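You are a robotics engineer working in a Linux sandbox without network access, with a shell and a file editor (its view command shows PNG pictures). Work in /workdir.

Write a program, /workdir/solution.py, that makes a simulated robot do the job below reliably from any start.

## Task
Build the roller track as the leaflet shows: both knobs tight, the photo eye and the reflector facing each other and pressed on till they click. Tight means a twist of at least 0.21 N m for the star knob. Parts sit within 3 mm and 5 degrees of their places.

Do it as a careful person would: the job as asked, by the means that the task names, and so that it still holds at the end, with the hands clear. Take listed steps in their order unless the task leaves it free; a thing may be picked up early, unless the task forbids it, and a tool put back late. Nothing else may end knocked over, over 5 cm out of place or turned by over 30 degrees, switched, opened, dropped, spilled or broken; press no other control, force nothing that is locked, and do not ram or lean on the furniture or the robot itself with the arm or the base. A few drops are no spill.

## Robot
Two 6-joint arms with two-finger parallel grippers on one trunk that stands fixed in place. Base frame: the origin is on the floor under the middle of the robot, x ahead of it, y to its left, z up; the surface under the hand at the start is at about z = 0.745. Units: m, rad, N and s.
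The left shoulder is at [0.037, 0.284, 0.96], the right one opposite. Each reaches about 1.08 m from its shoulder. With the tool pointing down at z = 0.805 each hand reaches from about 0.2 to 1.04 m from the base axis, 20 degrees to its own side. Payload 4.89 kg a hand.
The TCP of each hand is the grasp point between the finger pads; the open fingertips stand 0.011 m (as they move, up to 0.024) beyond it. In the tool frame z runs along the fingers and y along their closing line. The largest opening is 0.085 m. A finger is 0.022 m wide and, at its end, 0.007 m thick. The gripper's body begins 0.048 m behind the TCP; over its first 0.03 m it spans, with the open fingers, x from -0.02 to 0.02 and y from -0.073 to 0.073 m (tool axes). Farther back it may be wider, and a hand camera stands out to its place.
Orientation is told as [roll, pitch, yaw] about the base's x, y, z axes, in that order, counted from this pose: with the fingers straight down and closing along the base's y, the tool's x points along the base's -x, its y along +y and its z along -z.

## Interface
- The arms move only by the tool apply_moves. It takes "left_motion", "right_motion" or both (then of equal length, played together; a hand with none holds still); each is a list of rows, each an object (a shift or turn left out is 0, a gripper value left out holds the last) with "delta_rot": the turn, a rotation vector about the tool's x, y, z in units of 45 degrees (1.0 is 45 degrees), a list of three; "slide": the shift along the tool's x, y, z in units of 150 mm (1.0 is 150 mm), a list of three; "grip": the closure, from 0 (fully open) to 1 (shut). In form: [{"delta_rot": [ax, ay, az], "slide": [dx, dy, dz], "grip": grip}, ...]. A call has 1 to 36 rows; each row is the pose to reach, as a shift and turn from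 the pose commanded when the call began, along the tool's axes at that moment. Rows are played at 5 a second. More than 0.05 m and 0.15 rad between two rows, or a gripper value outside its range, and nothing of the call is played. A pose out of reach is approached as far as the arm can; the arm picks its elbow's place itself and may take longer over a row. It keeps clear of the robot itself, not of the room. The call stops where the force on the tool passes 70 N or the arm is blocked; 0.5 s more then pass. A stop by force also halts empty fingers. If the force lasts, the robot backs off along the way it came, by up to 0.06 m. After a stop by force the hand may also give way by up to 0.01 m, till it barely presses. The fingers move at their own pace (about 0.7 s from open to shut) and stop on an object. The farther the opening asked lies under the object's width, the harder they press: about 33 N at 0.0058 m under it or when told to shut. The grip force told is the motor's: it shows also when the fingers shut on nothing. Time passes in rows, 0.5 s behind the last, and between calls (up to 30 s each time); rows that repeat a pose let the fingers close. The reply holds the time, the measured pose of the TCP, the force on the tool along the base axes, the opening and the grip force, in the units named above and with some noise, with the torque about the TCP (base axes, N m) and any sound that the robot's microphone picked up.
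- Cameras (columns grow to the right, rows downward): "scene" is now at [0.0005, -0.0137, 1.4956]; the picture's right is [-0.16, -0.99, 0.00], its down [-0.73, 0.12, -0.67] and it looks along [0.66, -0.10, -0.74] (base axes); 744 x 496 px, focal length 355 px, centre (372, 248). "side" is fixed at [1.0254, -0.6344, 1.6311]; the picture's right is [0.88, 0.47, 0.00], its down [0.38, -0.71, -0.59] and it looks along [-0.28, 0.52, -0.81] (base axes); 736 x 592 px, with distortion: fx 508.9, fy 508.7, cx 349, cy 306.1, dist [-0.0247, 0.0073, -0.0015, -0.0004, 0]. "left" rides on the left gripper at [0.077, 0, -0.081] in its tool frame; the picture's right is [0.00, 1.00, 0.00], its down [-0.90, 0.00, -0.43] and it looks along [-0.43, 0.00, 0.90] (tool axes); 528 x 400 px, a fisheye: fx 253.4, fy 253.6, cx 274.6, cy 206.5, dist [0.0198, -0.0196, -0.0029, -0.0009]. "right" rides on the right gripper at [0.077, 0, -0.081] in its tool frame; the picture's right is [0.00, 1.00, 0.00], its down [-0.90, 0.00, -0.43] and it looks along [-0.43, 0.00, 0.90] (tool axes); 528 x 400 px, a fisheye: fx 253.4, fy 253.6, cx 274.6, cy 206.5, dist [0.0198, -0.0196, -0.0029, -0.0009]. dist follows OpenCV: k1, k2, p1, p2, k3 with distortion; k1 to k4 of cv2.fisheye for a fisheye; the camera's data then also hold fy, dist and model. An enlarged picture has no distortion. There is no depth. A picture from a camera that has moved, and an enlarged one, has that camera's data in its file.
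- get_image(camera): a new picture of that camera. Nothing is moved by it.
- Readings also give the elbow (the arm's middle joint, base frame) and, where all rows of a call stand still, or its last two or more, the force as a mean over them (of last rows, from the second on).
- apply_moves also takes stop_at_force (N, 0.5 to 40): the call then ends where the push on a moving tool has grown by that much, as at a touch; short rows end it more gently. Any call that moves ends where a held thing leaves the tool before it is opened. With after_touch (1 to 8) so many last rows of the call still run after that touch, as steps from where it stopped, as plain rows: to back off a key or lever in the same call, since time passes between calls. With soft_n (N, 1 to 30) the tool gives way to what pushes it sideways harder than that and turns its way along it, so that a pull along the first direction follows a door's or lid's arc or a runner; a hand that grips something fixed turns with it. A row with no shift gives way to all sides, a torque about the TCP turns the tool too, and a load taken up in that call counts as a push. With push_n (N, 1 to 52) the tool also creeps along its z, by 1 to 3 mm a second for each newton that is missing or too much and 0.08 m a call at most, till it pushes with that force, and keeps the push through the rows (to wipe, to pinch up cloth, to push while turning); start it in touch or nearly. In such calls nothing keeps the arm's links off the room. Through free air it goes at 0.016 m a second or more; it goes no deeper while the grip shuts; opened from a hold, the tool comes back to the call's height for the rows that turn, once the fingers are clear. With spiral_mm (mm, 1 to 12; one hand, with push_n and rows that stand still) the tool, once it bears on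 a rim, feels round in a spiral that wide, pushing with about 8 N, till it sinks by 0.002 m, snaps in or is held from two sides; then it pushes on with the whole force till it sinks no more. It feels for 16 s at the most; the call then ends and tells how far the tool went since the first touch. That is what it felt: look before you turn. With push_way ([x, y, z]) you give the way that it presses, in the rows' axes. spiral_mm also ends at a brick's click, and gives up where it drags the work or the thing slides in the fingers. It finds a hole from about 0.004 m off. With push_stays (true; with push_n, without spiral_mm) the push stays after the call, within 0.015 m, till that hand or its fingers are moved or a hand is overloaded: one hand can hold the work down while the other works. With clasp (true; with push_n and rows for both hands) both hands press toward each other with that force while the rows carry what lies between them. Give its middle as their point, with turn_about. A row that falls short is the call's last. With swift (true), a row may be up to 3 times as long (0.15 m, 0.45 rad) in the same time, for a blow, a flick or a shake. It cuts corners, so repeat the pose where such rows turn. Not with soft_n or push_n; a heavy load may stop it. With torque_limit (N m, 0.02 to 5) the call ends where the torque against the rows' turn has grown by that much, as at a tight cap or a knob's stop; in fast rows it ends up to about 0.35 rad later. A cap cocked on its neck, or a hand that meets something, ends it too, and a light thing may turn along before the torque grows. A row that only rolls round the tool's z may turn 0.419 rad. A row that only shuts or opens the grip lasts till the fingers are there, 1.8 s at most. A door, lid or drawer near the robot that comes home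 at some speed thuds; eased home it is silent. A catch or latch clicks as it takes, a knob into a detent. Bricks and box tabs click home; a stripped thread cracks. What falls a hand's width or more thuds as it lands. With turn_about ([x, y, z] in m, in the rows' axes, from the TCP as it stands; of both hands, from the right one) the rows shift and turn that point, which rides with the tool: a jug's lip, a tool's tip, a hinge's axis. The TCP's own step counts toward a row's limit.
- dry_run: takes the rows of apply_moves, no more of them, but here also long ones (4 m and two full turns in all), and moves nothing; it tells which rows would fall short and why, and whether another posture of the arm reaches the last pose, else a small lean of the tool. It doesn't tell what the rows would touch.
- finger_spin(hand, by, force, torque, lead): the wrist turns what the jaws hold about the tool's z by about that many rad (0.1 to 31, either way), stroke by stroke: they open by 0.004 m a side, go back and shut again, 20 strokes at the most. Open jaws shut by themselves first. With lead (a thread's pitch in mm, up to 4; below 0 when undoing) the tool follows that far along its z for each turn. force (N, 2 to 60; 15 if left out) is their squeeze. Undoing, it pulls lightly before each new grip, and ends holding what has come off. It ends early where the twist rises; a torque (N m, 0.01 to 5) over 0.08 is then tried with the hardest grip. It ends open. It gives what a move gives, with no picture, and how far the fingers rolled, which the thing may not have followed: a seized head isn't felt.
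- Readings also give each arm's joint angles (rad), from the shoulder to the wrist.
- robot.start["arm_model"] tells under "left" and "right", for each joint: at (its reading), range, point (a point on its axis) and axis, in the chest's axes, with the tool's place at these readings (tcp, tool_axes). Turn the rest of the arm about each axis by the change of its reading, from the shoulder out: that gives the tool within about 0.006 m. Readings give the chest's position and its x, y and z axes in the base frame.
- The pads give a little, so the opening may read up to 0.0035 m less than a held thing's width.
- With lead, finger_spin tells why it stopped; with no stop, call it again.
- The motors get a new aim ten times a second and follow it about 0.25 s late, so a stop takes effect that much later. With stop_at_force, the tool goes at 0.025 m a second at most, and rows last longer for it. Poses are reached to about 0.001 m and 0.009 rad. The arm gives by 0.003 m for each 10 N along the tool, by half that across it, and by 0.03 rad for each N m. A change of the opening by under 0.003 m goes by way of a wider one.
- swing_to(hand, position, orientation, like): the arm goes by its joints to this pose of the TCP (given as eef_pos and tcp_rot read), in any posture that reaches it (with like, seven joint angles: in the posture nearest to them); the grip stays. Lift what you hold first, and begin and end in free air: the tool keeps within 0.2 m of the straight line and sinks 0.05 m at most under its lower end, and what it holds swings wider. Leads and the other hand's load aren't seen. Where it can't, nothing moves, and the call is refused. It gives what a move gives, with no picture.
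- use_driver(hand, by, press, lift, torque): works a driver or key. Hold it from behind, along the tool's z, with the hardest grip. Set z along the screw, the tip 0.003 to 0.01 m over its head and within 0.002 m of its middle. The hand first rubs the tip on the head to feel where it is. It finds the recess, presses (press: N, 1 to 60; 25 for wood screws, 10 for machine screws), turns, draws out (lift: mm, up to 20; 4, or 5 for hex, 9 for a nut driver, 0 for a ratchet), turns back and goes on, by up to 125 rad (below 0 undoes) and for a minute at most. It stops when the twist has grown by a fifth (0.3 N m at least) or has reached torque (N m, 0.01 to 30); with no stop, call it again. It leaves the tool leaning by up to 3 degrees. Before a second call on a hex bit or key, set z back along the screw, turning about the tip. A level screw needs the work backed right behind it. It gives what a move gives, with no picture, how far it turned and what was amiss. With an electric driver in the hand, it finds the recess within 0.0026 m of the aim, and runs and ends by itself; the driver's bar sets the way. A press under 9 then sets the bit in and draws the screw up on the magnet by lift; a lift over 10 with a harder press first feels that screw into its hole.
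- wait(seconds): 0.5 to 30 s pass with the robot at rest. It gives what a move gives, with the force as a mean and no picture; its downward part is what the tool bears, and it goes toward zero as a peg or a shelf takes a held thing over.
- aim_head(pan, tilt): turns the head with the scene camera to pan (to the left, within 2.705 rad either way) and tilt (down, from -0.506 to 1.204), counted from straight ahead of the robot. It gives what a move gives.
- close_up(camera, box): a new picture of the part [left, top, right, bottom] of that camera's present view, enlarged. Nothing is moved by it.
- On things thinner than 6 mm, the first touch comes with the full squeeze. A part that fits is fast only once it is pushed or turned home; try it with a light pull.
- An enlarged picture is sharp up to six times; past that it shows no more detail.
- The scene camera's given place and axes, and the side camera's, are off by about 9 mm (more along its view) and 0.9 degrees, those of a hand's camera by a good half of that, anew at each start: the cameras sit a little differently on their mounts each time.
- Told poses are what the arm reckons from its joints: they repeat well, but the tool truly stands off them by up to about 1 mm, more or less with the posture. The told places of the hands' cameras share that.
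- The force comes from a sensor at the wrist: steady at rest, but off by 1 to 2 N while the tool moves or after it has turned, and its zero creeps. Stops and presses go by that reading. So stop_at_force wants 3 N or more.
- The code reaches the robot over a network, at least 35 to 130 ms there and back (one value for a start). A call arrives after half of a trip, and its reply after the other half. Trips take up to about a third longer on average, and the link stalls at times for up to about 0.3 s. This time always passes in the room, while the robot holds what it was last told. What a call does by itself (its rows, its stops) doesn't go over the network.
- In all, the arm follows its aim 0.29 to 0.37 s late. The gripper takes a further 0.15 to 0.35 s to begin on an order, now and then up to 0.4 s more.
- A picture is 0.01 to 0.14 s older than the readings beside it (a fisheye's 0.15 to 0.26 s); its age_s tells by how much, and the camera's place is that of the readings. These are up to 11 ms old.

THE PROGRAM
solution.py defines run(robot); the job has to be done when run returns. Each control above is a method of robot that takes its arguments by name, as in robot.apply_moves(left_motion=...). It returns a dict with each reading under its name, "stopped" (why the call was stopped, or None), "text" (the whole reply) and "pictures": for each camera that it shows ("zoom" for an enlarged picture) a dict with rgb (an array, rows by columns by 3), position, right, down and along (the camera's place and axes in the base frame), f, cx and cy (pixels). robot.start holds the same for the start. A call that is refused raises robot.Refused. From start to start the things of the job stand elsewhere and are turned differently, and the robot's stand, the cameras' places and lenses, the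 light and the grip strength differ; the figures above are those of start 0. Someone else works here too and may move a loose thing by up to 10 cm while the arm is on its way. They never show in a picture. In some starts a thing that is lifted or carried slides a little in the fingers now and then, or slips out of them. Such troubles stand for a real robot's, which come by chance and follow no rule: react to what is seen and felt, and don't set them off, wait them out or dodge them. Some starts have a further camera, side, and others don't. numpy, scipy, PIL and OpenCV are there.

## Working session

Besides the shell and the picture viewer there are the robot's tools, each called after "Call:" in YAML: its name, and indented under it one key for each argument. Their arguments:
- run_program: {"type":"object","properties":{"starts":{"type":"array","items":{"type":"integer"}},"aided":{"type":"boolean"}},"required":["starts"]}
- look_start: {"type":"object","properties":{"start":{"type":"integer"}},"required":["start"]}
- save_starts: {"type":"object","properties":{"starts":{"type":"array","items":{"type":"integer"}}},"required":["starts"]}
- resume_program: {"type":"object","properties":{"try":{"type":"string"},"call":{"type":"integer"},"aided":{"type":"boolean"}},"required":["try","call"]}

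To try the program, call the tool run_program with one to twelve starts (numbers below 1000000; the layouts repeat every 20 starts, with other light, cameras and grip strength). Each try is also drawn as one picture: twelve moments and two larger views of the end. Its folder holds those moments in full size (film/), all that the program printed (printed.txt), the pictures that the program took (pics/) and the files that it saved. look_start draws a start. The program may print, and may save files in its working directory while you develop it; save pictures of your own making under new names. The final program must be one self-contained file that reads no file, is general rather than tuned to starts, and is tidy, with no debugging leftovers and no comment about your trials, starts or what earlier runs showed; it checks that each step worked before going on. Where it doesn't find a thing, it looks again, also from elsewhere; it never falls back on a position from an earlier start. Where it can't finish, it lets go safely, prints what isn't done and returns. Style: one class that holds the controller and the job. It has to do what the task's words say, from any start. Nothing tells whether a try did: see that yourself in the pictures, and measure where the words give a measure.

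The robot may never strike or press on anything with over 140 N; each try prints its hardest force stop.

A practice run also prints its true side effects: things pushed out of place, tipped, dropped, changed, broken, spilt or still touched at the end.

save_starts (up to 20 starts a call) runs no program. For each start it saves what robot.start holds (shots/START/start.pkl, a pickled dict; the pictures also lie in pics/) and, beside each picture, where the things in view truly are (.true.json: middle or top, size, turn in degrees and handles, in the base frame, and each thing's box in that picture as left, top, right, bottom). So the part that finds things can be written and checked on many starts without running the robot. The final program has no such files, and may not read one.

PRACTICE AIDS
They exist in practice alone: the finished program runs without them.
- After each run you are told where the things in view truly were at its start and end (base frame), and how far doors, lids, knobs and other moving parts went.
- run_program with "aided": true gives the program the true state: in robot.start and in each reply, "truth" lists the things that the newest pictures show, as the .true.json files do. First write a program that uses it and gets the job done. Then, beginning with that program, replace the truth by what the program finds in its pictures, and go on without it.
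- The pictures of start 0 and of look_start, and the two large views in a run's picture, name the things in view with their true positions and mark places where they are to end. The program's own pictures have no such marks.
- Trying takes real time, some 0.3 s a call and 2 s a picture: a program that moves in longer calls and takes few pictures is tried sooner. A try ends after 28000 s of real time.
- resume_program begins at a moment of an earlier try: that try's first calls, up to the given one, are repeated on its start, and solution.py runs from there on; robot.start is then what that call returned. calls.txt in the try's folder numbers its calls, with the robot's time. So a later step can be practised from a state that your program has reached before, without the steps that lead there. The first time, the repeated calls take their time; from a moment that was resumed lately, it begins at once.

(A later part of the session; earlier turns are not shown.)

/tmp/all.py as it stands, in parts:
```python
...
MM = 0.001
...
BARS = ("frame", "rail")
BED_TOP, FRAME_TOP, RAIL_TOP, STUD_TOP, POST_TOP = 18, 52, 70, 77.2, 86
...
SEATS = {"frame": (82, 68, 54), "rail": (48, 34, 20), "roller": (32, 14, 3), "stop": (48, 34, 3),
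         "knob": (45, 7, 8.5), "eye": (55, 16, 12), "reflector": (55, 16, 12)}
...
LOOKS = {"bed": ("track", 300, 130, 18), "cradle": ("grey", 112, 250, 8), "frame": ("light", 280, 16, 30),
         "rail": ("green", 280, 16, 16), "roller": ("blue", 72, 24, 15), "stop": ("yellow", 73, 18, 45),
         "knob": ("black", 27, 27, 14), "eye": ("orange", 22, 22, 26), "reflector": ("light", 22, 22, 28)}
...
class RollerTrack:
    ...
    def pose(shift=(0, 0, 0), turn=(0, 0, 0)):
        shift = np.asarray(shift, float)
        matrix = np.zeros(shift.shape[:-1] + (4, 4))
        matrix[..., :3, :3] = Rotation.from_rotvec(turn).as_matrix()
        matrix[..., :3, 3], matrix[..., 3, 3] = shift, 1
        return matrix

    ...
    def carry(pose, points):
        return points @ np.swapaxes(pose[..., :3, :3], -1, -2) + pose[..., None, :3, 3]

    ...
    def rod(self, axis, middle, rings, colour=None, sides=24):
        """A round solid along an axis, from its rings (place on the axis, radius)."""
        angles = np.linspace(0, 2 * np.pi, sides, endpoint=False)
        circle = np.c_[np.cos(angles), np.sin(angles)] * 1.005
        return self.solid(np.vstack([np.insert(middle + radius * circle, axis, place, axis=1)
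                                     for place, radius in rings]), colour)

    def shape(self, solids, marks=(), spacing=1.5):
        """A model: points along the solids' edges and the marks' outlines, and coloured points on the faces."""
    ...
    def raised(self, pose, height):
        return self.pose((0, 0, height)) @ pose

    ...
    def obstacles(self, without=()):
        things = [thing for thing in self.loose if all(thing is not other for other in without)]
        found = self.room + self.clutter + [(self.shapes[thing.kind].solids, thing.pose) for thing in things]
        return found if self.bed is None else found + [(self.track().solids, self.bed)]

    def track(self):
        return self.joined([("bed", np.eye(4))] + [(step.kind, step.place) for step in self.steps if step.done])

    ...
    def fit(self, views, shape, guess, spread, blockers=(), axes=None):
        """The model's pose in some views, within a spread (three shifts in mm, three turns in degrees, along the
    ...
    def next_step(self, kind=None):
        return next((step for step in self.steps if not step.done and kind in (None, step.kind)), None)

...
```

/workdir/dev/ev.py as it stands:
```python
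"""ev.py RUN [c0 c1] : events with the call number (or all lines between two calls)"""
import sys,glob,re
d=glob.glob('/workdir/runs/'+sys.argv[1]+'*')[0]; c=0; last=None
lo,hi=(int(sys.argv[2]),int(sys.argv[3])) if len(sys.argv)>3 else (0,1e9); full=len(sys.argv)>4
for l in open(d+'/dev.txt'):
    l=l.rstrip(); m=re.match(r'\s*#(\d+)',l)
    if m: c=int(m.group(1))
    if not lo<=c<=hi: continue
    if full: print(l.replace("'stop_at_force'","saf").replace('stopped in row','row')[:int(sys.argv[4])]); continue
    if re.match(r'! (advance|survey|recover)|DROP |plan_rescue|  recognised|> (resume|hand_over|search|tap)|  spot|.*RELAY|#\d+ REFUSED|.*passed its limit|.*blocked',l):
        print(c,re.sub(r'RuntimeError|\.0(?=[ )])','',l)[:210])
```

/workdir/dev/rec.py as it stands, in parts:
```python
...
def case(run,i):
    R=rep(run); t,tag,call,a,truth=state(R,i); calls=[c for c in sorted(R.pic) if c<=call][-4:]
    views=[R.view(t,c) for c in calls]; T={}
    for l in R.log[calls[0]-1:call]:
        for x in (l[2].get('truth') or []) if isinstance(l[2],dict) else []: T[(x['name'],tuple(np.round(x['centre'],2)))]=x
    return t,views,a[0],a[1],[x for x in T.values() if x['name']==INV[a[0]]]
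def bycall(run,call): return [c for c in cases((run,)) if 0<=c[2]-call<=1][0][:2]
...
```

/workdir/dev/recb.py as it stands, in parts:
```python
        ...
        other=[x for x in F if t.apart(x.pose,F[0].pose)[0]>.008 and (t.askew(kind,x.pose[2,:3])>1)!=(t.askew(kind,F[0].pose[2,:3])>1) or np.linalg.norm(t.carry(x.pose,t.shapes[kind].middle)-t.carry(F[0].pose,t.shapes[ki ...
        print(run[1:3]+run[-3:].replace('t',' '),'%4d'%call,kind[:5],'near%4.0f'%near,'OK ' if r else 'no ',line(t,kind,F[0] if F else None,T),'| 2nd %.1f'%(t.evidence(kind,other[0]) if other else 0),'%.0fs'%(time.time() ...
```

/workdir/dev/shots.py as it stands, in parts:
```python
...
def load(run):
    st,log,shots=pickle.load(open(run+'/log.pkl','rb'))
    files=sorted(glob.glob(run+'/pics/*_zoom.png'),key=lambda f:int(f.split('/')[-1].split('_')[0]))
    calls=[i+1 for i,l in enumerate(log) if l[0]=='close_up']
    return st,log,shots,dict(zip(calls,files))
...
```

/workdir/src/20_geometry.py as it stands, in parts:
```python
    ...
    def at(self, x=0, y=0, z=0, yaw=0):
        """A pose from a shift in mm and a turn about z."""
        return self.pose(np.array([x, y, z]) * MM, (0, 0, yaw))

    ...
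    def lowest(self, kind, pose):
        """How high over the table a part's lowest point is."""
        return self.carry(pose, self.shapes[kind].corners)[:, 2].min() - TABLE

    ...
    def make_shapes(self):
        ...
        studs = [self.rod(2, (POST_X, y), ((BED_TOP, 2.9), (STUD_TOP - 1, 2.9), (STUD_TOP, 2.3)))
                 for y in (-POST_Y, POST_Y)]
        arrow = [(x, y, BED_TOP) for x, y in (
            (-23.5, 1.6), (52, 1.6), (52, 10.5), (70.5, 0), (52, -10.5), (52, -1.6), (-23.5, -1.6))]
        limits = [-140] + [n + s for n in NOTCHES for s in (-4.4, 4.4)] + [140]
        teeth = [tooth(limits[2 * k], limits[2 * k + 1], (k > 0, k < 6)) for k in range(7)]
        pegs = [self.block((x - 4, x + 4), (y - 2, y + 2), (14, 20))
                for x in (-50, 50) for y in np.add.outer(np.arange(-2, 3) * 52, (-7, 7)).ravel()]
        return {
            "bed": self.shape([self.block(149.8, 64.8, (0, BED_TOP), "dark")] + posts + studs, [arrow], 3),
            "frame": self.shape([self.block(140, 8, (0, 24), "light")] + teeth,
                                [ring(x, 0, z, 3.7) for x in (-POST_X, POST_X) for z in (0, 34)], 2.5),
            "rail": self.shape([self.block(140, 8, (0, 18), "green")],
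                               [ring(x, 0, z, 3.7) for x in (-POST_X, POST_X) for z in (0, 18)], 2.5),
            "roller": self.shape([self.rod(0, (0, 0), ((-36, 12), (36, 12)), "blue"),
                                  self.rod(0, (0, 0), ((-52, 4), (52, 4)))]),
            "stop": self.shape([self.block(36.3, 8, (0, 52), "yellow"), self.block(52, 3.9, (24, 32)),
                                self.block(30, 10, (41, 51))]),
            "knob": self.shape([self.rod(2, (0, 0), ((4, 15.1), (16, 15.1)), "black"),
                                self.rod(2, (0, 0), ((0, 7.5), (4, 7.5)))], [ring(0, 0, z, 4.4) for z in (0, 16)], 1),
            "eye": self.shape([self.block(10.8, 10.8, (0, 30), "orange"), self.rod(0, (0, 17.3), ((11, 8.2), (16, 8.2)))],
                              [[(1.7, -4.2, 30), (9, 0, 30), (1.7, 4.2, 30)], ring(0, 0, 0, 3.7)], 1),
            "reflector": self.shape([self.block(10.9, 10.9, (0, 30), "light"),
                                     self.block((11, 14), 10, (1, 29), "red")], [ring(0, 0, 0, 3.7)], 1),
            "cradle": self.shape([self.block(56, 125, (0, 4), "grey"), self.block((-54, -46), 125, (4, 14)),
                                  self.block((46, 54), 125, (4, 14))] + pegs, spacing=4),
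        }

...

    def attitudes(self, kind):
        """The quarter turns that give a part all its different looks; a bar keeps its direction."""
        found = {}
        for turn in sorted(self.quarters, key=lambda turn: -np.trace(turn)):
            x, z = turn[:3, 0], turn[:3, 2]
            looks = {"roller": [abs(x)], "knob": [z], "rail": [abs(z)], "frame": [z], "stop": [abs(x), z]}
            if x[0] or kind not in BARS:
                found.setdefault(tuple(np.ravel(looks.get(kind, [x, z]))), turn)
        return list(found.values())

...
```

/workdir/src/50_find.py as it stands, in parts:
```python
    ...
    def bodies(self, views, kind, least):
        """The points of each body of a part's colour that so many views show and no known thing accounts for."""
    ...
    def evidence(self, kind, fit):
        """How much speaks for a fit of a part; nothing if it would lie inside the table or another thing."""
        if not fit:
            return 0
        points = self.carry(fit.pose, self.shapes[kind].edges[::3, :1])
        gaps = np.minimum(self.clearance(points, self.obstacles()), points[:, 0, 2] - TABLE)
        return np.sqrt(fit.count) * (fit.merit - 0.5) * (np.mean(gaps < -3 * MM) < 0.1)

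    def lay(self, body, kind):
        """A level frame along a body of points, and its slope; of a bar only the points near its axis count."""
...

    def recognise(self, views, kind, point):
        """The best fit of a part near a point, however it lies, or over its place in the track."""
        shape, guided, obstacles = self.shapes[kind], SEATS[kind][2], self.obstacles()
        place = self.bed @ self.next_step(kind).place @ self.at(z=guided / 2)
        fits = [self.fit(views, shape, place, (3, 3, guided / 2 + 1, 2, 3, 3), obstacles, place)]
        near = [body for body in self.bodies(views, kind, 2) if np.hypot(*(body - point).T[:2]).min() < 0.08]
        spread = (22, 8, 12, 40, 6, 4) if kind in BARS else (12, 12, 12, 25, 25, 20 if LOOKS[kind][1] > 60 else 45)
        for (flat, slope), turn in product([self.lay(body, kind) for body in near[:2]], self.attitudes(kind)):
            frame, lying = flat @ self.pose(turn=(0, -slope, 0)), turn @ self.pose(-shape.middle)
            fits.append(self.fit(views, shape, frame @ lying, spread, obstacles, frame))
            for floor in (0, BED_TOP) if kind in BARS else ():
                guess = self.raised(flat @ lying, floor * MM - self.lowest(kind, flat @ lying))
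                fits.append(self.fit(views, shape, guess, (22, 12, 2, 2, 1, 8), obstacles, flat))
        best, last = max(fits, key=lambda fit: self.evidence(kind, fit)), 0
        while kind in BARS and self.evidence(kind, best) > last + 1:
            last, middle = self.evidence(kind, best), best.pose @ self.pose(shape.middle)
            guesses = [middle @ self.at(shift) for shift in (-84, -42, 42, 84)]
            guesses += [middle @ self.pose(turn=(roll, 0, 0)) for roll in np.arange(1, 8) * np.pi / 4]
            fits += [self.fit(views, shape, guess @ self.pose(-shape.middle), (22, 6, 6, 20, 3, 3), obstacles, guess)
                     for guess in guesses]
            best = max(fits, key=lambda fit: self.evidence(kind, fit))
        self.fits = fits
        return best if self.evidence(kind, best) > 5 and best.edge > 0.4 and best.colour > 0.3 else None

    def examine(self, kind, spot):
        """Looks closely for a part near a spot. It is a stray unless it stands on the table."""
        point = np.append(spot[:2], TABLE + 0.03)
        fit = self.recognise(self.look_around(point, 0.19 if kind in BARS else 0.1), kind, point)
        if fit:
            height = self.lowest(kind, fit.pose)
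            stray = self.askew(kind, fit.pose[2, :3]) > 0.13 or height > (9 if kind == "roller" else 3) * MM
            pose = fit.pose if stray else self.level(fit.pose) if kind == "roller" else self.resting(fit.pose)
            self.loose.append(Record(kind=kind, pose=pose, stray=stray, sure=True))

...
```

```bash
cd /workdir; export OMP_NUM_THREADS=1; (python3 dev/recb.py knob,eye,stop,roller 0 2 > /tmp/r0.txt & python3 dev/recb.py knob,eye,stop,roller 1 2 > /tmp/r1.txt; wait); sort -k4,4 -k1,3 /tmp/r0.txt /tmp/r1.txt | cut -c1-130 | sed 's/  */ /g'
```

```text
16 55 298 eye near 2 OK err 1 tilt 91/90 ev 15.6 e0.63 c0.83 m1.00 n968 low-0.1 | 2nd 2.0 16s
16 55 318 eye near 13 OK err 1 tilt 90/90 ev 20.8 e0.74 c0.76 m1.15 n1030 low0.3 | 2nd 0.0 18s
16 55 338 eye near 6 OK err 0 tilt 1/0 ev 20.8 e0.73 c0.79 m1.16 n1010 low0.0 | 2nd 16.8 19s
17 61 644 eye near 3 OK err 1 tilt 0/0 ev 23.5 e0.71 c0.90 m1.19 n1154 low0.3 | 2nd 15.5 32s
16 47 321 knob near 866 no err 784 tilt 82/0 ev -1.4 e0.25 c0.88 m0.45 n875 low33.4 | 2nd -2.1 9s
16 47 333 knob near 450 no - | 2nd 0.0 1s
16 47 342 knob near 564 no - | 2nd 0.0 1s
16 47 372 knob near 871 no err 793 tilt 90/0 ev -1.4 e0.23 c0.83 m0.45 n901 low34.0 | 2nd -2.8 5s
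16 47 407 knob near 865 no err 791 tilt 10/0 ev -2.4 e0.22 c0.82 m0.41 n784 low32.6 | 2nd -2.7 8s
16 47 418 knob near 110 no err 4 tilt 0/0 ev 4.6 e0.68 c0.66 m1.19 n45 low73.5 | 2nd 0.0 1s
16 47 429 knob near 251 no - | 2nd 0.0 1s
16 47 522 knob near 864 no err 792 tilt 91/0 ev -1.0 e0.27 c0.81 m0.47 n901 low36.1 | 2nd -2.3 8s
16 47 535 knob near 110 no err 4 tilt 0/0 ev 4.7 e0.69 c0.68 m1.19 n46 low73.7 | 2nd 0.0 1s
16 47 547 knob near 249 no - | 2nd 0.0 1s
16 56 246 knob near 349 no - | 2nd 0.0 1s
16 56 258 knob near 203 no - | 2nd 0.0 1s
16 56 269 knob near 733 no err 748 tilt 100/0 ev -0.0 e0.25 c0.79 m0.47 n932 low-5.9 | 2nd -1.2 7s
16 56 369 knob near 1 OK err 1 tilt 0/0 ev 16.4 e0.69 c0.89 m1.08 n784 low-0.2 | 2nd 9.8 4s
16 56 379 knob near 461 no - | 2nd 0.0 1s
16 56 390 knob near 839 no err 655 tilt 76/0 ev -0.3 e0.27 c0.92 m0.49 n874 low31.3 | 2nd -1.9 4s
16 56 428 knob near 481 no - | 2nd 0.0 1s
16 56 440 knob near 845 no err 655 tilt 83/0 ev -0.4 e0.26 c0.91 m0.49 n875 low34.6 | 2nd -1.6 5s
16 56 479 knob near 493 no - | 2nd 0.0 1s
16 56 491 knob near 348 no - | 2nd 0.0 1s
16 56 504 knob near 203 no - | 2nd 0.0 1s
16 56 599 knob near 1 OK err 1 tilt 0/0 ev 18.5 e0.71 c0.90 m1.16 n784 low0.1 | 2nd 11.8 7s
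16 56 611 knob near 461 no - | 2nd 0.0 1s
16 56 622 knob near 838 no err 654 tilt 75/0 ev 0.0 e0.27 c0.94 m0.50 n866 low32.5 | 2nd -1.9 5s
16 56 657 knob near 481 no - | 2nd 0.0 1s
16 56 669 knob near 845 no err 655 tilt 78/0 ev -0.4 e0.28 c0.93 m0.49 n874 low34.1 | 2nd -1.9 8s
16 56 710 knob near 349 no - | 2nd 0.0 1s
16 56 722 knob near 500 no - | 2nd 0.0 1s
16 56 731 knob near 203 no - | 2nd 0.0 1s
17 60 190 knob near 1 OK err 1 tilt 3/0 ev 7.6 e0.55 c0.48 m0.77 n792 low-0.6 | 2nd 2.8 5s
17 60 967 knob near 1 OK err 1 tilt 4/0 ev 10.2 e0.57 c0.73 m0.86 n796 low-0.8 | 2nd 5.3 9s
17 61 592 knob near 2 OK err 1 tilt 0/0 ev 15.7 e0.64 c0.83 m1.06 n792 low76.0 | 2nd 8.6 10s
17 65 602 knob near 1 OK err 2 tilt 0/0 ev 17.1 e0.68 c0.80 m1.10 n800 low75.6 | 2nd 9.3 5s
17 66 364 knob near 2 OK err 3 tilt 179/180 ev 12.6 e0.57 c0.98 m0.90 n1012 low1.3 | 2nd 12.3 5s
17 66 405 knob near 1 OK err 1 tilt 1/0 ev 15.7 e0.67 c0.85 m1.06 n784 low0.5 | 2nd 9.8 5s
17 66 446 knob near 1 OK err 2 tilt 0/0 ev 15.5 e0.66 c0.84 m1.05 n788 low0.6 | 2nd 9.6 5s
17 66 517 knob near 1 OK err 2 tilt 180/180 ev 11.3 e0.53 c0.83 m0.86 n1008 low70.5 | 2nd 10.7 9s
17 66 559 knob near 611 no - | 2nd 0.0 1s
17 66 568 knob near 1 OK err 2 tilt 179/180 ev 11.0 e0.52 c0.87 m0.85 n1012 low70.3 | 2nd 10.0 9s
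17 66 614 knob near 575 no - | 2nd 0.0 1s
17 66 624 knob near 2 OK err 2 tilt 179/180 ev 10.7 e0.53 c0.83 m0.84 n1016 low70.8 | 2nd 10.0 5s
17 66 669 knob near 2 OK err 1 tilt 180/180 ev 10.5 e0.54 c0.86 m0.83 n1016 low70.6 | 2nd 10.0 5s
17 66 719 knob near 1 OK err 1 tilt 179/180 ev 10.7 e0.53 c0.82 m0.84 n1008 low70.5 | 2nd 10.0 5s
17 66 762 knob near 1 OK err 1 tilt 180/180 ev 11.2 e0.54 c0.87 m0.85 n1024 low70.4 | 2nd 10.1 6s
17 66 806 knob near 590 no - | 2nd 0.0 1s
17 66 815 knob near 2 OK err 2 tilt 179/180 ev 11.2 e0.55 c0.86 m0.85 n1016 low70.2 | 2nd 10.6 9s
17 67 421 knob near 10 OK err 1 tilt 1/0 ev 12.1 e0.63 c0.77 m0.93 n796 low76.3 | 2nd 5.5 9s
16 47 139 rolle near 1 OK err 1 tilt 30/143 ev 13.5 e0.57 c0.93 m0.96 n870 low0.2 | 2nd -0.0 4s
16 58 107 rolle near 1 OK err 1 tilt 15/12 ev 13.2 e0.54 c0.95 m0.94 n895 low-0.4 | 2nd -2.1 4s
17 60 181 rolle near 1 OK err 1 tilt 18/64 ev 9.7 e0.51 c0.89 m0.83 n885 low-2.2 | 2nd -0.0 6s
17 61 215 rolle near 1 OK err 1 tilt 7/152 ev 12.6 e0.53 c0.94 m0.91 n946 low-0.1 | 2nd -0.0 4s
17 61 282 rolle near 8 OK err 0 tilt 12/131 ev 15.3 e0.65 c0.86 m1.03 n840 low36.7 | 2nd -0.0 7s
17 61 302 rolle near 1 OK err 0 tilt 24/131 ev 15.2 e0.57 c0.89 m1.00 n911 low-0.5 | 2nd 0.9 4s
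17 62 107 rolle near 1 OK err 0 tilt 14/19 ev 13.3 e0.54 c0.89 m0.93 n942 low-0.3 | 2nd 0.0 3s
17 62 178 rolle near 0 OK err 0 tilt 6/154 ev 14.2 e0.58 c0.96 m0.97 n934 low0.0 | 2nd -0.0 4s
17 62 230 rolle near 4 OK err 1 tilt 0/0 ev 11.0 e0.59 c0.88 m0.90 n771 low33.0 | 2nd -0.0 5s
17 62 279 rolle near 0 OK err 1 tilt 10/4 ev 8.6 e0.49 c0.93 m0.78 n939 low-0.8 | 2nd -3.5 4s
17 64 123 rolle near 21 OK err 1 tilt 1/30 ev 18.2 e0.69 c0.88 m1.15 n782 low33.9 | 2nd -0.0 5s
17 64 191 rolle near 9 OK err 1 tilt 1/0 ev 12.8 e0.67 c0.86 m0.96 n753 low32.8 | 2nd -0.0 6s
17 65 215 rolle near 2 OK err 2 tilt 10/39 ev 16.2 e0.58 c0.96 m1.03 n946 low-1.7 | 2nd 15.8 5s
17 65 224 rolle near 79 OK err 2 tilt 11/39 ev 15.6 e0.59 c0.97 m1.02 n913 low-1.9 | 2nd -0.0 3s
17 65 297 rolle near 8 OK err 1 tilt 0/60 ev 13.9 e0.67 c0.85 m1.00 n775 low32.9 | 2nd -0.0 4s
17 65 334 rolle near 8 OK err 2 tilt 7/6 ev 19.0 e0.65 c0.88 m1.13 n899 low44.3 | 2nd -0.0 4s
17 65 354 rolle near 0 OK err 2 tilt 1/4 ev 17.0 e0.59 c0.96 m1.07 n903 low-1.5 | 2nd 2.1 4s
17 66 105 rolle near 1 OK err 2 tilt 6/105 ev 14.7 e0.57 c0.92 m0.98 n941 low1.1 | 2nd -0.0 3s
17 66 142 rolle near 1 OK err 1 tilt 28/2 ev 14.7 e0.59 c0.84 m0.99 n902 low-0.0 | 2nd -0.0 3s
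17 66 179 rolle near 2 OK err 2 tilt 9/84 ev 14.5 e0.56 c0.90 m0.97 n941 low0.6 | 2nd -10.5 4s
17 60 673 stop near 7 OK err 1 tilt 24/23 ev 16.8 e0.63 c0.97 m0.89 n1812 low23.9 | 2nd 8.9 13s
17 60 748 stop near 0 OK err 1 tilt 1/0 ev 19.1 e0.65 c0.96 m0.95 n1808 low-0.0 | 2nd 10.8 11s
17 61 391 stop near 43 no err 9 tilt 105/87 ev 4.7 e0.39 c0.78 m0.62 n1619 low0.4 | 2nd -0.0 12s
17 61 400 stop near 9 OK err 2 tilt 86/87 ev 16.1 e0.59 c0.95 m0.88 n1833 low0.3 | 2nd -0.0 11s
17 61 441 stop near 9 no err 10 tilt 107/87 ev 3.8 e0.38 c0.78 m0.59 n1661 low1.8 | 2nd -0.0 12s
17 61 481 stop near 1 OK err 1 tilt 1/0 ev 23.8 e0.68 c0.93 m1.05 n1883 low-1.4 | 2nd 12.4 12s
17 66 288 stop near 5 OK err 2 tilt 1/0 ev 21.9 e0.66 c1.00 m1.07 n1495 low17.2 | 2nd 12.8 12s
17 67 262 stop near 2 OK err 0 tilt 87/87 ev 16.9 e0.63 c0.94 m0.91 n1700 low57.6 | 2nd -0.0 11s
17 67 296 stop near 1 OK err 2 tilt 1/0 ev 11.0 e0.52 c0.94 m0.75 n1931 low0.3 | 2nd 6.4 11s
```

```bash
cd /workdir; cat > /tmp/k2.py <<'EOF'
exec(open('/workdir/dev/rec.py').read())
def ring(x,y,z,r): return [(x+r*np.cos(a),y+r*np.sin(a),z) for a in np.arange(16)*np.pi/8]
CS=[]
for run,call in (('017_start66',363),('017_start66',516),('017_start66',667),('017_start66',404),('017_start60',189),('017_start61',591),('016_start56',368)):
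    try: t,views,kind,point,T=case(*bycall(run,call))
    except IndexError: t,views,kind,point,T=case(*bycall(run,call+1))
    x=min(T,key=lambda x:np.linalg.norm(x['centre']-point)); CS.append((t,views,np.array(x['centre']),x['tilt']>90))
import itertools
for z0,hub,R,rings in [(4,7.5,15.1,(4.4,)),(4,7.5,15.1,(4.4,3.1)),(3,7.5,15.1,(4.4,3.1)),(5,7.5,15.1,(4.4,3.1)),(4,8.2,15.1,(4.4,3.1)),(4,7.5,14.8,(4.4,3.1)),(4,7.5,15.1,(4.2,3.1)),(4,7.5,15.1,(4.3,4.3,4.3))][int(sys.argv[1])::2]:
    out=[]
    for t,views,c,flip in CS:
        sh=t.shape([t.rod(2,(0,0),((z0,R),(16,R)),'black'),t.rod(2,(0,0),((0,hub),(z0,hub)))],[ring(0,0,z,r) for z in (0,16) for r in rings],1); t.shapes['knob']=sh
        r=[t.fit(views,sh,t.pose(c,(np.pi*k,0,0))@t.pose(-sh.middle),(4,4,6,6,6,1),t.obstacles()) for k in (flip,not flip)]
        out.append('%.2f/%.2f z%+.1f/%+.1f'%(r[0].merit,r[1].merit,*[(t.carry(x.pose,sh.middle)[0,2]-c[2])*1000 for x in r]))
    print(z0,hub,R,rings,'\n   ',' | '.join(out),flush=True)
EOF
export OMP_NUM_THREADS=1; (python3 /tmp/k2.py 0 > /tmp/r0.txt & python3 /tmp/k2.py 1 > /tmp/r1.txt; wait); cat /tmp/r0.txt /tmp/r1.txt
```

```text
4 7.5 15.1 (4.4,) 
    0.91/0.96 z+1.6/-2.4 | 0.86/0.87 z+0.7/-3.3 | 0.84/0.88 z+0.6/-3.4 | 1.07/0.79 z+0.5/+4.4 | 0.76/0.57 z-0.3/+3.3 | 1.07/0.77 z+0.0/+4.0 | 1.08/0.81 z-0.2/+3.8
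3 7.5 15.1 (4.4, 3.1) 
    0.86/0.89 z+1.3/-2.1 | 0.80/0.80 z+0.1/-3.0 | 0.79/0.80 z-0.1/-2.9 | 1.01/0.79 z+0.5/+3.5 | 0.76/0.60 z-0.1/+2.5 | 0.98/0.74 z+0.1/+3.1 | 1.03/0.79 z-0.1/+2.8
4 8.2 15.1 (4.4, 3.1) 
    0.90/0.93 z+1.5/-2.4 | 0.91/0.86 z+0.7/-3.3 | 0.89/0.83 z+0.6/-3.4 | 1.07/0.80 z+0.5/+4.5 | 0.77/0.58 z-0.3/+3.3 | 1.05/0.76 z+0.0/+4.0 | 1.07/0.79 z-0.2/+3.7
4 7.5 15.1 (4.2, 3.1) 
    0.88/0.94 z+1.6/-2.2 | 0.85/0.84 z+0.7/-3.3 | 0.83/0.82 z+0.6/-3.3 | 1.04/0.80 z+0.6/+4.5 | 0.78/0.58 z-0.4/+3.4 | 1.01/0.76 z+0.1/+4.0 | 1.05/0.78 z-0.2/+3.7
4 7.5 15.1 (4.4, 3.1) 
    0.90/0.93 z+1.6/-2.4 | 0.87/0.86 z+0.7/-3.3 | 0.85/0.83 z+0.6/-3.4 | 1.07/0.79 z+0.5/+4.5 | 0.77/0.56 z-0.3/+2.7 | 1.05/0.76 z+0.0/+4.0 | 1.07/0.78 z-0.2/+3.7
5 7.5 15.1 (4.4, 3.1) 
    0.90/0.95 z+2.2/-2.7 | 0.84/0.86 z+1.3/-3.6 | 0.82/0.83 z+1.1/-3.7 | 1.05/0.76 z+0.3/+5.3 | 0.76/0.53 z-0.3/+3.8 | 1.03/0.72 z-0.2/+4.7 | 1.05/0.75 z-0.3/+4.6
4 7.5 14.8 (4.4, 3.1) 
    0.88/0.91 z+1.6/-2.3 | 0.83/0.82 z+0.8/-3.1 | 0.82/0.79 z+0.7/-3.2 | 0.98/0.73 z+0.7/+4.6 | 0.72/0.56 z-0.4/+2.8 | 0.94/0.67 z+0.0/+4.2 | 0.96/0.69 z-0.1/+4.1
4 7.5 15.1 (4.3, 4.3, 4.3) 
    0.94/0.89 z+1.8/-2.2 | 0.92/0.78 z+0.9/-3.2 | 0.91/0.77 z+0.8/-3.3 | 1.08/0.73 z+0.7/+1.1 | 0.77/0.57 z-0.1/+1.1 | 1.08/0.70 z+0.2/+4.0 | 1.08/0.72 z-0.2/+3.6
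```

```bash
cd /workdir; python3 - <<'EOF'
p='src/20_geometry.py'; s=open(p).read()
s=s.replace('''self.rod(2, (0, 0), ((0, 7.5), (4, 7.5)))], [ring(0, 0, z, 4.4) for z in (0, 16)], 1),''','''self.rod(2, (0, 0), ((0, 4.3), (4, 4.3)), sides=8)], brass, 1),''')
s=s.replace('''        return {
            "bed":''','''        # A knob's brass ring alone tells which side is up, so it counts three times.
        brass = [ring(0, 0, z, 4.35) for z in (0, 16)] * 3
        return {
            "bed":''')
s=s.replace('''    def attitudes(self, kind):
        """The quarter turns that give a part all its different looks; a bar keeps its direction."""''','''    def attitudes(self, kind, rough=False):
        """The quarter turns that give a part all its looks, or roughly all its outlines; a bar keeps its direction."""''')
s=s.replace('''            x, z = turn[:3, 0], turn[:3, 2]
''','''            x, _, z = (abs(turn) if rough and kind != "frame" else turn)[:3, :3].T
''')
open(p,'w').write(s)
p='src/50_find.py'; s=open(p).read()
a=s.index('    def recognise('); b=s.index('    def examine(')
s=s[:a]+'''    def recognise(self, views, kind, point):
        """The best fit of a part near a point, however it lies, or over its place in the track."""
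        def attempt(guess, spread, axes):
            fits.append(self.fit(views, shape, guess, spread, self.obstacles(), axes))

        shape, guided, fits = self.shapes[kind], SEATS[kind][2], []
        place = self.bed @ self.next_step(kind).place @ self.at(z=guided / 2)
        attempt(place, (3, 3, guided / 2 + 1, 2, 3, 3), place)
        near = [body for body in self.bodies(views, kind, 2) if np.hypot(*(body - point).T[:2]).min() < 0.08]
        spread = (22, 8, 12, 40, 6, 4) if kind in BARS else (12, 12, 12, 25, 25, 20 if LOOKS[kind][1] > 60 else 45)
        for (flat, slope), turn in product([self.lay(body, kind) for body in near[:2]], self.attitudes(kind, True)):
            frame, lying = flat @ self.pose(turn=(0, -slope, 0)), turn @ self.pose(-shape.middle)
            attempt(frame @ lying, spread, frame)
            for floor in (0, BED_TOP)[:1 + (kind in BARS)]:
                attempt(self.raised(flat @ lying, floor * MM - self.lowest(kind, flat @ lying)),
                        (spread[0], 12, 2, 2, 1, 4 + spread[5]), flat)
        changes = self.attitudes(kind) if kind not in BARS else (
            [self.at(shift) for shift in (-84, -42, 42, 84)] + [self.pose(turn=(k * np.pi / 4, 0, 0)) for k in range(1, 8)])
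        best, last = max(fits, key=lambda fit: self.evidence(kind, fit)), 0
        while self.evidence(kind, best) > last + 1.5:
            last, middle = self.evidence(kind, best), best.pose @ self.pose(shape.middle)
            for change in changes:
                attempt(middle @ change @ self.pose(-shape.middle),
                        (22, 6, 6, 20, 3, 3) if kind in BARS else (5, 5, 5, 15, 15, 15), middle)
            best = max(fits, key=lambda fit: self.evidence(kind, fit))
        self.fits = fits
        return best if self.evidence(kind, best) > 6 and best.edge > 0.4 and best.colour > 0.3 else None

'''+s[b:]
open(p,'w').write(s)
EOF
sed -i 's/^        print(run\[1:3\]/        if near<120 or r or (F and t.evidence(kind,F[0])>3): print(run[1:3]/' dev/recb.py
export OMP_NUM_THREADS=1; (python3 dev/recb.py knob,eye,stop,reflector 0 2 > /tmp/r0.txt & python3 dev/recb.py knob,eye,stop,reflector 1 2 > /tmp/r1.txt; wait); sort -k4,4 -k1,3 /tmp/r0.txt /tmp/r1.txt | cut -c1-130 | sed 's/  */ /g'
```

```text
Still running in the background as job /tmp/bash_jobs.1000/e0b133c86fdb (pid 5833).
```

```bash
cd /workdir; python3 dev/ev.py 017_start62 231 243 230; echo; python3 dev/ev.py 017_start62 475 500 200
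```

```text
  #231 r   (497.7 -704.4 406.3) F(0.4 4.2 -3.5) T(-0.69 0.08 -0.01) o85.3 g0
  #232 r   (402.0 -780.6 405.7) F(1.2 6.6 -3.5) T(-1.05 0.20 -0.01) o85.3 g0
  #233 r   (400.7 -780.4 405.7) F(1.1 5.6 -3.4) T(-0.92 0.17 -0.03) o85.3 g0
  #234 l   (298.8 453.0 107.0) F(-1.8 -0.3 -1.3) T(-0.02 -0.20 0.08) o38.4 g0
  #235 l   (297.1 451.7 104.8) F(-0.9 -0.8 -1.6) T(0.04 -0.08 0.02) o38.4 g0
    fit roller d(-0.2 0.3 -1.5)(-0.00 0.94 0.31) e0.65 c0.58 m1.10 n218
> take   t=698
  #237 l   (281.1 421.0 65.9) F(-1.1 -0.8 -1.3) T(0.05 -0.10 0.02) o38.4 g0
  #238 l  {saf: 8} (281.1 421.1 30.7) F(-0.3 0.7 0.9) T(-0.03 -0.06 0.04) o38.4 g0
  #239 l   (281.1 421.1 30.8) F(-0.4 0.5 0.6) T(-0.01 -0.07 0.04) o24.1 g26
  #240 l  {saf: 10} (281.1 421.0 60.7) F(0.6 -0.4 -1.5) T(0.01 0.12 -0.05) o24.1 g26
> insert  t=708
  #241 l   (388.9 341.8 92.5) F(0.0 -0.1 -1.4) T(-0.14 -0.12 0.00) o24.1 g26
! insert RuntimeError('a move fell short')
! advance RuntimeError('a move fell short')
> recover t=712
> set_down t=712
  spot (510.0 -90.0 757.1)(0.00 0.00 180.00) cpu 3
  #242 l   (499.9 -90.1 75.2) F(0.1 -0.6 -2.1) T(-0.11 -0.20 0.04) o24.1 g26
  #243 l  {saf: 8} (499.8 -90.3 41.9) F(-0.8 0.4 -0.8) T(-0.06 -0.11 -0.01) o24.1 g26

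  #475 l   (191.2 -44.2 328.3) F(-0.7 0.0 -3.0) T(-0.42 -0.35 -0.03) o85.3 g0
  recognised reflector cpu 1 ('(298.1 65.4 817.3)(0.14 -0.53 -84.46)', 'up', '(0.00 0.01 1.00)', 'e0.76 c0.98 m1.21 n418') TRUE (298.0 64.0 832.0) yaw 7.0 tilt 0
< bed (430.8 35.3 745.0)(-0.02 0.00 6.95) ['(-1.6 -1.3 3.7)(-0.56 -0.20 -0.70)', '(-3.9 -2.8 -8.9)(0.13 0.06 -0.16)'] clutter 11
<    cradle (586.5 303.9 745.0)(0.01 -0.03 90.05)
<    reflector (298.1 65.4 817.3)(0.14 -0.53 -84.46) STRAY
> advance reflector t=1692
> resume reflector reflector  t=1692
plan reflector left (298.1 65.4 817.3)(0.14 -0.53 -84.46) (0.0 0.0 33.9)(180.00 -0.00 0.00) o36 c0.03
> take   t=1692
  #477 l   (297.7 65.9 186.2) F(0.1 0.0 -3.2) T(-0.41 -0.25 -0.04) o36.0 g0
  #478 l   (297.9 65.6 141.0) F(-1.0 0.6 -3.3) T(-0.52 -0.39 -0.05) o36.0 g0
  #479 l  {saf: 8} (297.9 65.4 105.9) F(0.2 -0.3 0.2) T(0.03 0.03 0.01) o36.0 g0
  #480 l   (297.9 65.4 105.9) F(0.0 -0.4 0.0) T(0.06 0.02 0.01) o22.1 g25
  #481 l   (298.1 65.3 106.0) F(0.2 -0.8 0.8) T(0.11 0.03 0.01) o22.1 g26
> lower  t=1706
  #482 l  {saf: 5} (298.3 65.6 105.0) F(-0.2 0.1 -0.2) T(-0.07 -0.12 -0.07) o22.1 g26 heard: snap | row 3 (left hand): FORCE
< LEFT reflector 1.4
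> press_on 1.3761793485833618 t=1707
  #483 l   (298.3 65.3 105.5) F(0.4 -0.6 -0.6) T(0.08 0.05 0.00) o30.3 g0 heard: pop
  #484 l   (299.0 65.8 175.5) F(0.1 0.0 -0.5) T(0.00 0.00 -0.02) o30.3 g0
> check reflector t=1711
    fit track d(-0.3 0.6 0.7)(0.06 0.02 0.03) e0.71 c0.96 m1.17 n1605
    fit reflector d(-0.5 0.1 -0.0)(0.70 1.07 -0.09) e0.74 c0.98 m1.28 n329
  #486 l   (422.7 751.2 405.8) F(0.4 -0.5 0.4) T(0.19 0.12 0.00) o30.3 g0
  #487 l   (398.1 780.2 406.5) F(-0.1 -0.3 -0.1) T(0.16 0.04 0.02) o30.3 g0
  #488 l   (399.1 780.3 405.2) F(0.6 -0.1 -0.5) T(0.13 0.16 0.00) o30.3 g0
real 1975 s cpu 158 s calls 488
```

```bash
cd /workdir; grep -h -o 'heard: [a-z ,]*' runs/01[3-7]*/dev.txt | sort | uniq -c; grep -h -A3 'heard: snap' runs/01[67]*/dev.txt | cut -c1-130 | grep -v '^> press' | head -48; python3 - <<'EOF'
import pickle,numpy as np
st,log,_=pickle.load(open('/workdir/runs/017_start62/log.pkl','rb'))
l=log[240]; m=l[1]['left_motion']; print(len(m),[ (np.round(r['slide'],2).tolist(),np.round(r['delta_rot'],2).tolist()) for r in m[-3:]]); print([x for x in l[2]['text'].split('\n') if x.startswith('left') or not x.startswith(('right','chest'))]); print(log[239][2]['left_joint angles'],log[239][2]['left_tcp_rot'])
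EOF
```

```text
      1 heard: pop
     35 heard: snap 
      1 heard: thud
      6 heard: thud 
  #238 r  {'stop_at_force': 5} (510.4 100.9 104.4) F(-0.3 -0.6 0.7) T(-0.05 0.10 -0.02) o22.0 g42 heard: snap | stopped in row 15 
< LEFT eye 0.8
  #239 r   (511.4 101.0 105.5) F(0.5 0.8 -0.2) T(-0.15 0.07 -0.02) o30.0 g0 
--
  #253 r  {'stop_at_force': 5} (602.6 102.4 104.7) F(0.4 0.2 -1.6) T(0.03 0.05 -0.02) o22.0 g42 heard: snap | stopped in row 15 (r
< LEFT reflector 0.7
  #254 r   (602.7 103.1 105.1) F(0.5 -0.2 0.3) T(0.02 0.08 -0.03) o30.0 g0 
--
  #264 l  {'stop_at_force': 5} (553.3 122.7 104.3) F(0.3 0.1 0.1) T(-0.07 -0.01 0.05) o22.1 g22 heard: snap | stopped in row 15 (l
< LEFT eye -0.0
  #265 l   (552.2 122.3 105.7) F(0.3 -0.2 -0.2) T(0.02 0.04 0.00) o30.4 g0 
--
  #278 l  {'stop_at_force': 5} (561.8 31.6 104.4) F(1.2 -0.1 0.0) T(-0.03 0.01 0.00) o22.1 g22 heard: snap | stopped in row 15 (le
< LEFT reflector -0.0
  #279 l   (560.9 31.3 105.6) F(0.2 -0.3 -0.3) T(0.05 0.01 0.01) o30.4 g0 
--
  #349 l  {'stop_at_force': 5} (457.2 93.6 104.7) F(1.0 -0.2 -1.3) T(-0.06 -0.10 0.01) o22.0 g22 heard: snap | stopped in row 15 (
< LEFT eye 0.3
  #350 l   (456.4 93.7 105.6) F(0.1 0.3 -0.3) T(-0.03 0.02 -0.02) o30.4 g0 
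--
  #364 l  {'stop_at_force': 5} (548.3 99.8 104.3) F(0.3 -1.7 -0.8) T(-0.01 -0.14 0.05) o22.0 g22 heard: snap | stopped in row 15 (
< LEFT reflector 1.1
  #365 l   (548.6 100.9 105.5) F(0.0 -0.1 0.1) T(-0.01 -0.01 -0.02) o30.4 g0 
--
  #316 r  {'stop_at_force': 5} (609.4 97.7 104.8) F(-2.2 0.5 -1.5) T(0.04 -0.02 0.00) o22.1 g43 heard: snap | stopped in row 15 (r
< LEFT eye 1.2
  #317 r   (610.0 97.6 105.3) F(0.8 0.0 -0.5) T(-0.01 0.11 -0.01) o30.0 g0 
--
  #335 l  {'stop_at_force': 5} (701.2 95.6 104.2) F(-3.3 0.1 -1.4) T(-0.15 -0.03 -0.02) o22.1 g42 heard: snap | stopped in row 15 
< LEFT reflector 0.2
  #336 l   (702.1 94.5 105.2) F(-0.2 0.0 -0.8) T(0.01 -0.04 0.00) o30.0 g0 
--
  #1053 r  {'stop_at_force': 5} (542.5 65.9 107.1) F(2.2 2.3 -1.8) T(-0.30 0.18 0.07) o22.0 g25 heard: snap | stopped in row 16 (r
< LEFT eye -0.4
  #1054 r   (542.6 65.8 107.8) F(-0.4 -0.2 -0.5) T(0.02 -0.06 -0.02) o30.5 g0 
--
  #656 l  {'stop_at_force': 5} (375.6 -174.1 104.5) F(-0.8 -1.0 -1.0) T(-0.30 -0.05 -0.06) o22.1 g43 heard: snap | stopped in row 
< LEFT eye 1.6
  #657 l   (375.5 -173.0 105.3) F(-0.2 0.0 -0.2) T(-0.02 -0.04 -0.01) o29.9 g0 
--
  #674 l  {'stop_at_force': 5} (366.4 -84.0 106.1) F(-0.8 -1.2 -1.2) T(-0.04 0.03 -0.01) o24.7 g43 heard: snap | stopped in row 15
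< LEFT reflector 0.7
  #675 l   (366.4 -83.2 107.2) F(-0.2 -0.3 -0.7) T(0.03 -0.01 -0.03) o32.8 g0 
--
  #419 l  {'stop_at_force': 5} (309.0 -26.9 104.4) F(-0.7 -0.1 -3.7) T(0.01 -0.09 -0.02) o22.1 g25 heard: snap | stopped in row 15
< LEFT eye -0.5
  #420 l   (310.0 -26.7 105.4) F(-0.5 0.7 -0.4) T(-0.08 -0.08 -0.01) o30.3 g0 
--
36 [([-1.03, 2.04, 0.22], [-1.6, -0.0, -3.38]), ([-1.09, 2.1, 0.26], [-1.66, 0.0, -3.5]), ([-1.16, 2.15, 0.29], [-1.71, 0.0, -3.61])]
['time_s: 712.2', 'left_eef_pos: [0.3889, 0.3418, 0.8375]', 'left_tcp_rot: [-0.002, -0.442, -0.827]', 'left_force: [0.0, -0.1, -1.4]', 'left_wrist_torque: [-0.14, -0.12, 0.0]', 'left_opening: 0.0241', 'left_grip_force: 26.0', 'left_joint angles: [-0.536, -0.216, 0.0, 2.782, 2.662, 1.14, -1.342]', 'left_elbow: [-0.0151, 0.367, 1.3752]', "left hand out of reach, approached as far as the arm can: row 20 (row 20: the arm would meet the robot's body; short by 0.003 m and 0.035 rad)", "left joints allow a turn about the tool's z of: [1.571, 0.0]", 'head pan, tilt: [0.157, 0.969]']
[-0.826, -0.19, 0.0, 2.679, 2.066, 1.456, -2.892] [0.0, -0.437, -2.042]
```

```bash
cat /tmp/bash_jobs.1000/e0b133c86fdb/stdout /tmp/bash_jobs.1000/e0b133c86fdb/stderr
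```

```text
16 55 298 eye near 2 OK err 1 tilt 90/90 ev 16.4 e0.64 c0.82 m1.03 n968 low0.3 | 2nd 2.8 21s
16 55 318 eye near 13 OK err 1 tilt 90/90 ev 21.1 e0.74 c0.74 m1.16 n1021 low0.3 | 2nd 4.0 24s
16 55 338 eye near 6 OK err 0 tilt 1/0 ev 23.2 e0.74 c0.77 m1.21 n1083 low-0.0 | 2nd 19.8 39s
17 61 644 eye near 3 OK err 1 tilt 0/0 ev 23.9 e0.71 c0.97 m1.20 n1155 low0.3 | 2nd 17.5 30s
16 47 418 knob near 110 no err 4 tilt 178/0 ev 5.0 e0.71 c0.65 m1.24 n46 low73.8 | 2nd 4.8 4s
16 47 535 knob near 110 OK err 4 tilt 10/0 ev 6.4 e0.68 c0.68 m1.24 n73 low73.8 | 2nd 6.2 6s
16 56 369 knob near 1 OK err 1 tilt 0/0 ev 19.4 e0.68 c0.88 m1.10 n1040 low-0.2 | 2nd 10.9 7s
16 56 599 knob near 1 OK err 1 tilt 0/0 ev 22.0 e0.71 c0.89 m1.18 n1040 low0.1 | 2nd 12.1 11s
17 60 190 knob near 1 OK err 0 tilt 4/0 ev 9.3 e0.55 c0.49 m0.79 n1052 low-0.3 | 2nd 4.9 8s
17 60 967 knob near 1 OK err 1 tilt 0/0 ev 13.5 e0.60 c0.74 m0.92 n1048 low-0.5 | 2nd 8.1 13s
17 61 592 knob near 2 OK err 1 tilt 0/0 ev 19.3 e0.67 c0.83 m1.09 n1056 low76.1 | 2nd 9.7 11s
17 65 602 knob near 1 OK err 2 tilt 0/0 ev 20.6 e0.70 c0.79 m1.14 n1044 low75.6 | 2nd 10.1 7s
17 66 364 knob near 2 OK err 3 tilt 179/180 ev 18.9 e0.65 c0.97 m1.04 n1220 low1.4 | 2nd 12.5 11s
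17 66 405 knob near 1 OK err 1 tilt 0/0 ev 19.3 e0.67 c0.88 m1.10 n1044 low0.6 | 2nd 13.7 8s
17 66 446 knob near 1 OK err 2 tilt 1/0 ev 19.0 e0.66 c0.88 m1.09 n1040 low0.7 | 2nd 12.9 8s
17 66 517 knob near 1 OK err 2 tilt 180/180 ev 18.3 e0.61 c0.83 m1.02 n1216 low70.8 | 2nd 8.3 14s
17 66 568 knob near 1 OK err 2 tilt 180/180 ev 18.2 e0.62 c0.85 m1.02 n1224 low70.7 | 2nd 8.6 15s
17 66 624 knob near 2 OK err 2 tilt 179/180 ev 17.5 e0.62 c0.81 m1.00 n1232 low71.0 | 2nd 8.8 12s
17 66 669 knob near 2 no err 3 tilt 0/180 ev 0.0 e0.48 c0.78 m0.74 n1048 low66.8 | 2nd 0.0 4s
17 66 719 knob near 1 OK err 1 tilt 180/180 ev 17.9 e0.62 c0.82 m1.01 n1232 low70.8 | 2nd 8.3 11s
17 66 762 knob near 1 OK err 1 tilt 180/180 ev 18.5 e0.62 c0.88 m1.03 n1232 low70.6 | 2nd 8.1 11s
17 66 815 knob near 2 OK err 2 tilt 179/180 ev 18.3 e0.62 c0.84 m1.02 n1224 low70.5 | 2nd 6.5 14s
17 67 421 knob near 10 OK err 1 tilt 1/0 ev 14.4 e0.64 c0.82 m0.94 n1052 low76.4 | 2nd 7.1 11s
17 60 229 refle near 107 no err 136 tilt 24/0 ev -0.0 e0.16 c0.52 m0.27 n915 low-5.3 | 2nd -0.0 18s
17 60 238 refle near 104 no err 162 tilt 31/0 ev 0.6 e0.34 c0.41 m0.52 n1363 low30.5 | 2nd -0.0 19s
17 60 289 refle near 1 no err 99 tilt 1/0 ev -0.0 e0.14 c0.86 m0.35 n953 low-0.7 | 2nd -0.0 11s
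17 60 372 refle near 103 no err 141 tilt 89/0 ev 2.8 e0.24 c0.96 m0.58 n1093 low46.7 | 2nd 2.3 31s
17 60 484 refle near 1 no err 98 tilt 0/0 ev -0.0 e0.12 c0.86 m0.33 n973 low-0.3 | 2nd -0.0 19s
17 60 511 refle near 106 no err 142 tilt 19/0 ev 0.1 e0.24 c0.72 m0.50 n1144 low37.0 | 2nd -0.0 19s
17 60 701 refle near 104 no err 132 tilt 90/0 ev 0.0 e0.26 c0.54 m0.50 n1181 low88.7 | 2nd -0.0 20s
17 60 710 refle near 73 no err 95 tilt 86/0 ev 4.2 e0.36 c0.69 m0.64 n889 low30.6 | 2nd 2.7 40s
17 60 998 refle near 106 no err 131 tilt 0/0 ev -0.0 e0.08 c0.82 m0.27 n1179 low0.4 | 2nd -0.0 21s
17 60 1106 refle near 74 no err 99 tilt 18/0 ev 1.8 e0.29 c0.68 m0.55 n1138 low36.1 | 2nd 1.6 25s
17 60 1115 refle near 104 no err 118 tilt 17/0 ev 4.1 e0.35 c0.53 m0.62 n1194 low61.4 | 2nd 4.0 36s
17 60 1124 refle near 404 OK err 451 tilt 45/0 ev 9.7 e0.58 c0.87 m1.04 n327 low38.6 | 2nd 9.5 44s
17 60 1160 refle near 1 no - | 2nd 0.0 1s
17 60 1187 refle near 110 no err 105 tilt 93/0 ev 1.2 e0.28 c0.61 m0.54 n868 low31.4 | 2nd -0.0 19s
17 62 476 refle near 101 OK err 0 tilt 0/0 ev 14.6 e0.76 c0.98 m1.21 n418 low72.1 | 2nd 14.0 17s
17 60 673 stop near 7 OK err 2 tilt 23/23 ev 17.8 e0.62 c0.99 m0.92 n1756 low23.4 | 2nd 11.9 20s
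17 60 748 stop near 0 OK err 1 tilt 1/0 ev 21.4 e0.67 c0.95 m0.99 n1872 low-1.3 | 2nd 12.6 21s
17 61 391 stop near 43 OK err 0 tilt 86/87 ev 19.4 e0.62 c0.90 m0.95 n1821 low-1.1 | 2nd -0.0 29s
17 61 400 stop near 9 OK err 1 tilt 86/87 ev 20.2 e0.61 c0.93 m0.97 n1836 low-0.1 | 2nd -0.0 29s
17 61 441 stop near 9 OK err 1 tilt 87/87 ev 19.8 e0.61 c0.94 m0.96 n1833 low-0.3 | 2nd -0.0 28s
17 61 481 stop near 1 OK err 1 tilt 0/0 ev 25.3 e0.70 c0.97 m1.08 n1907 low-0.9 | 2nd 13.2 21s
17 66 288 stop near 5 OK err 2 tilt 1/0 ev 22.3 e0.66 c1.00 m1.08 n1484 low17.0 | 2nd 12.5 20s
17 67 262 stop near 2 OK err 0 tilt 88/87 ev 17.8 e0.63 c0.90 m0.94 n1656 low57.4 | 2nd -0.0 29s
17 67 296 stop near 1 OK err 1 tilt 2/0 ev 12.2 e0.52 c0.95 m0.78 n1928 low-0.9 | 2nd 7.3 21s
```

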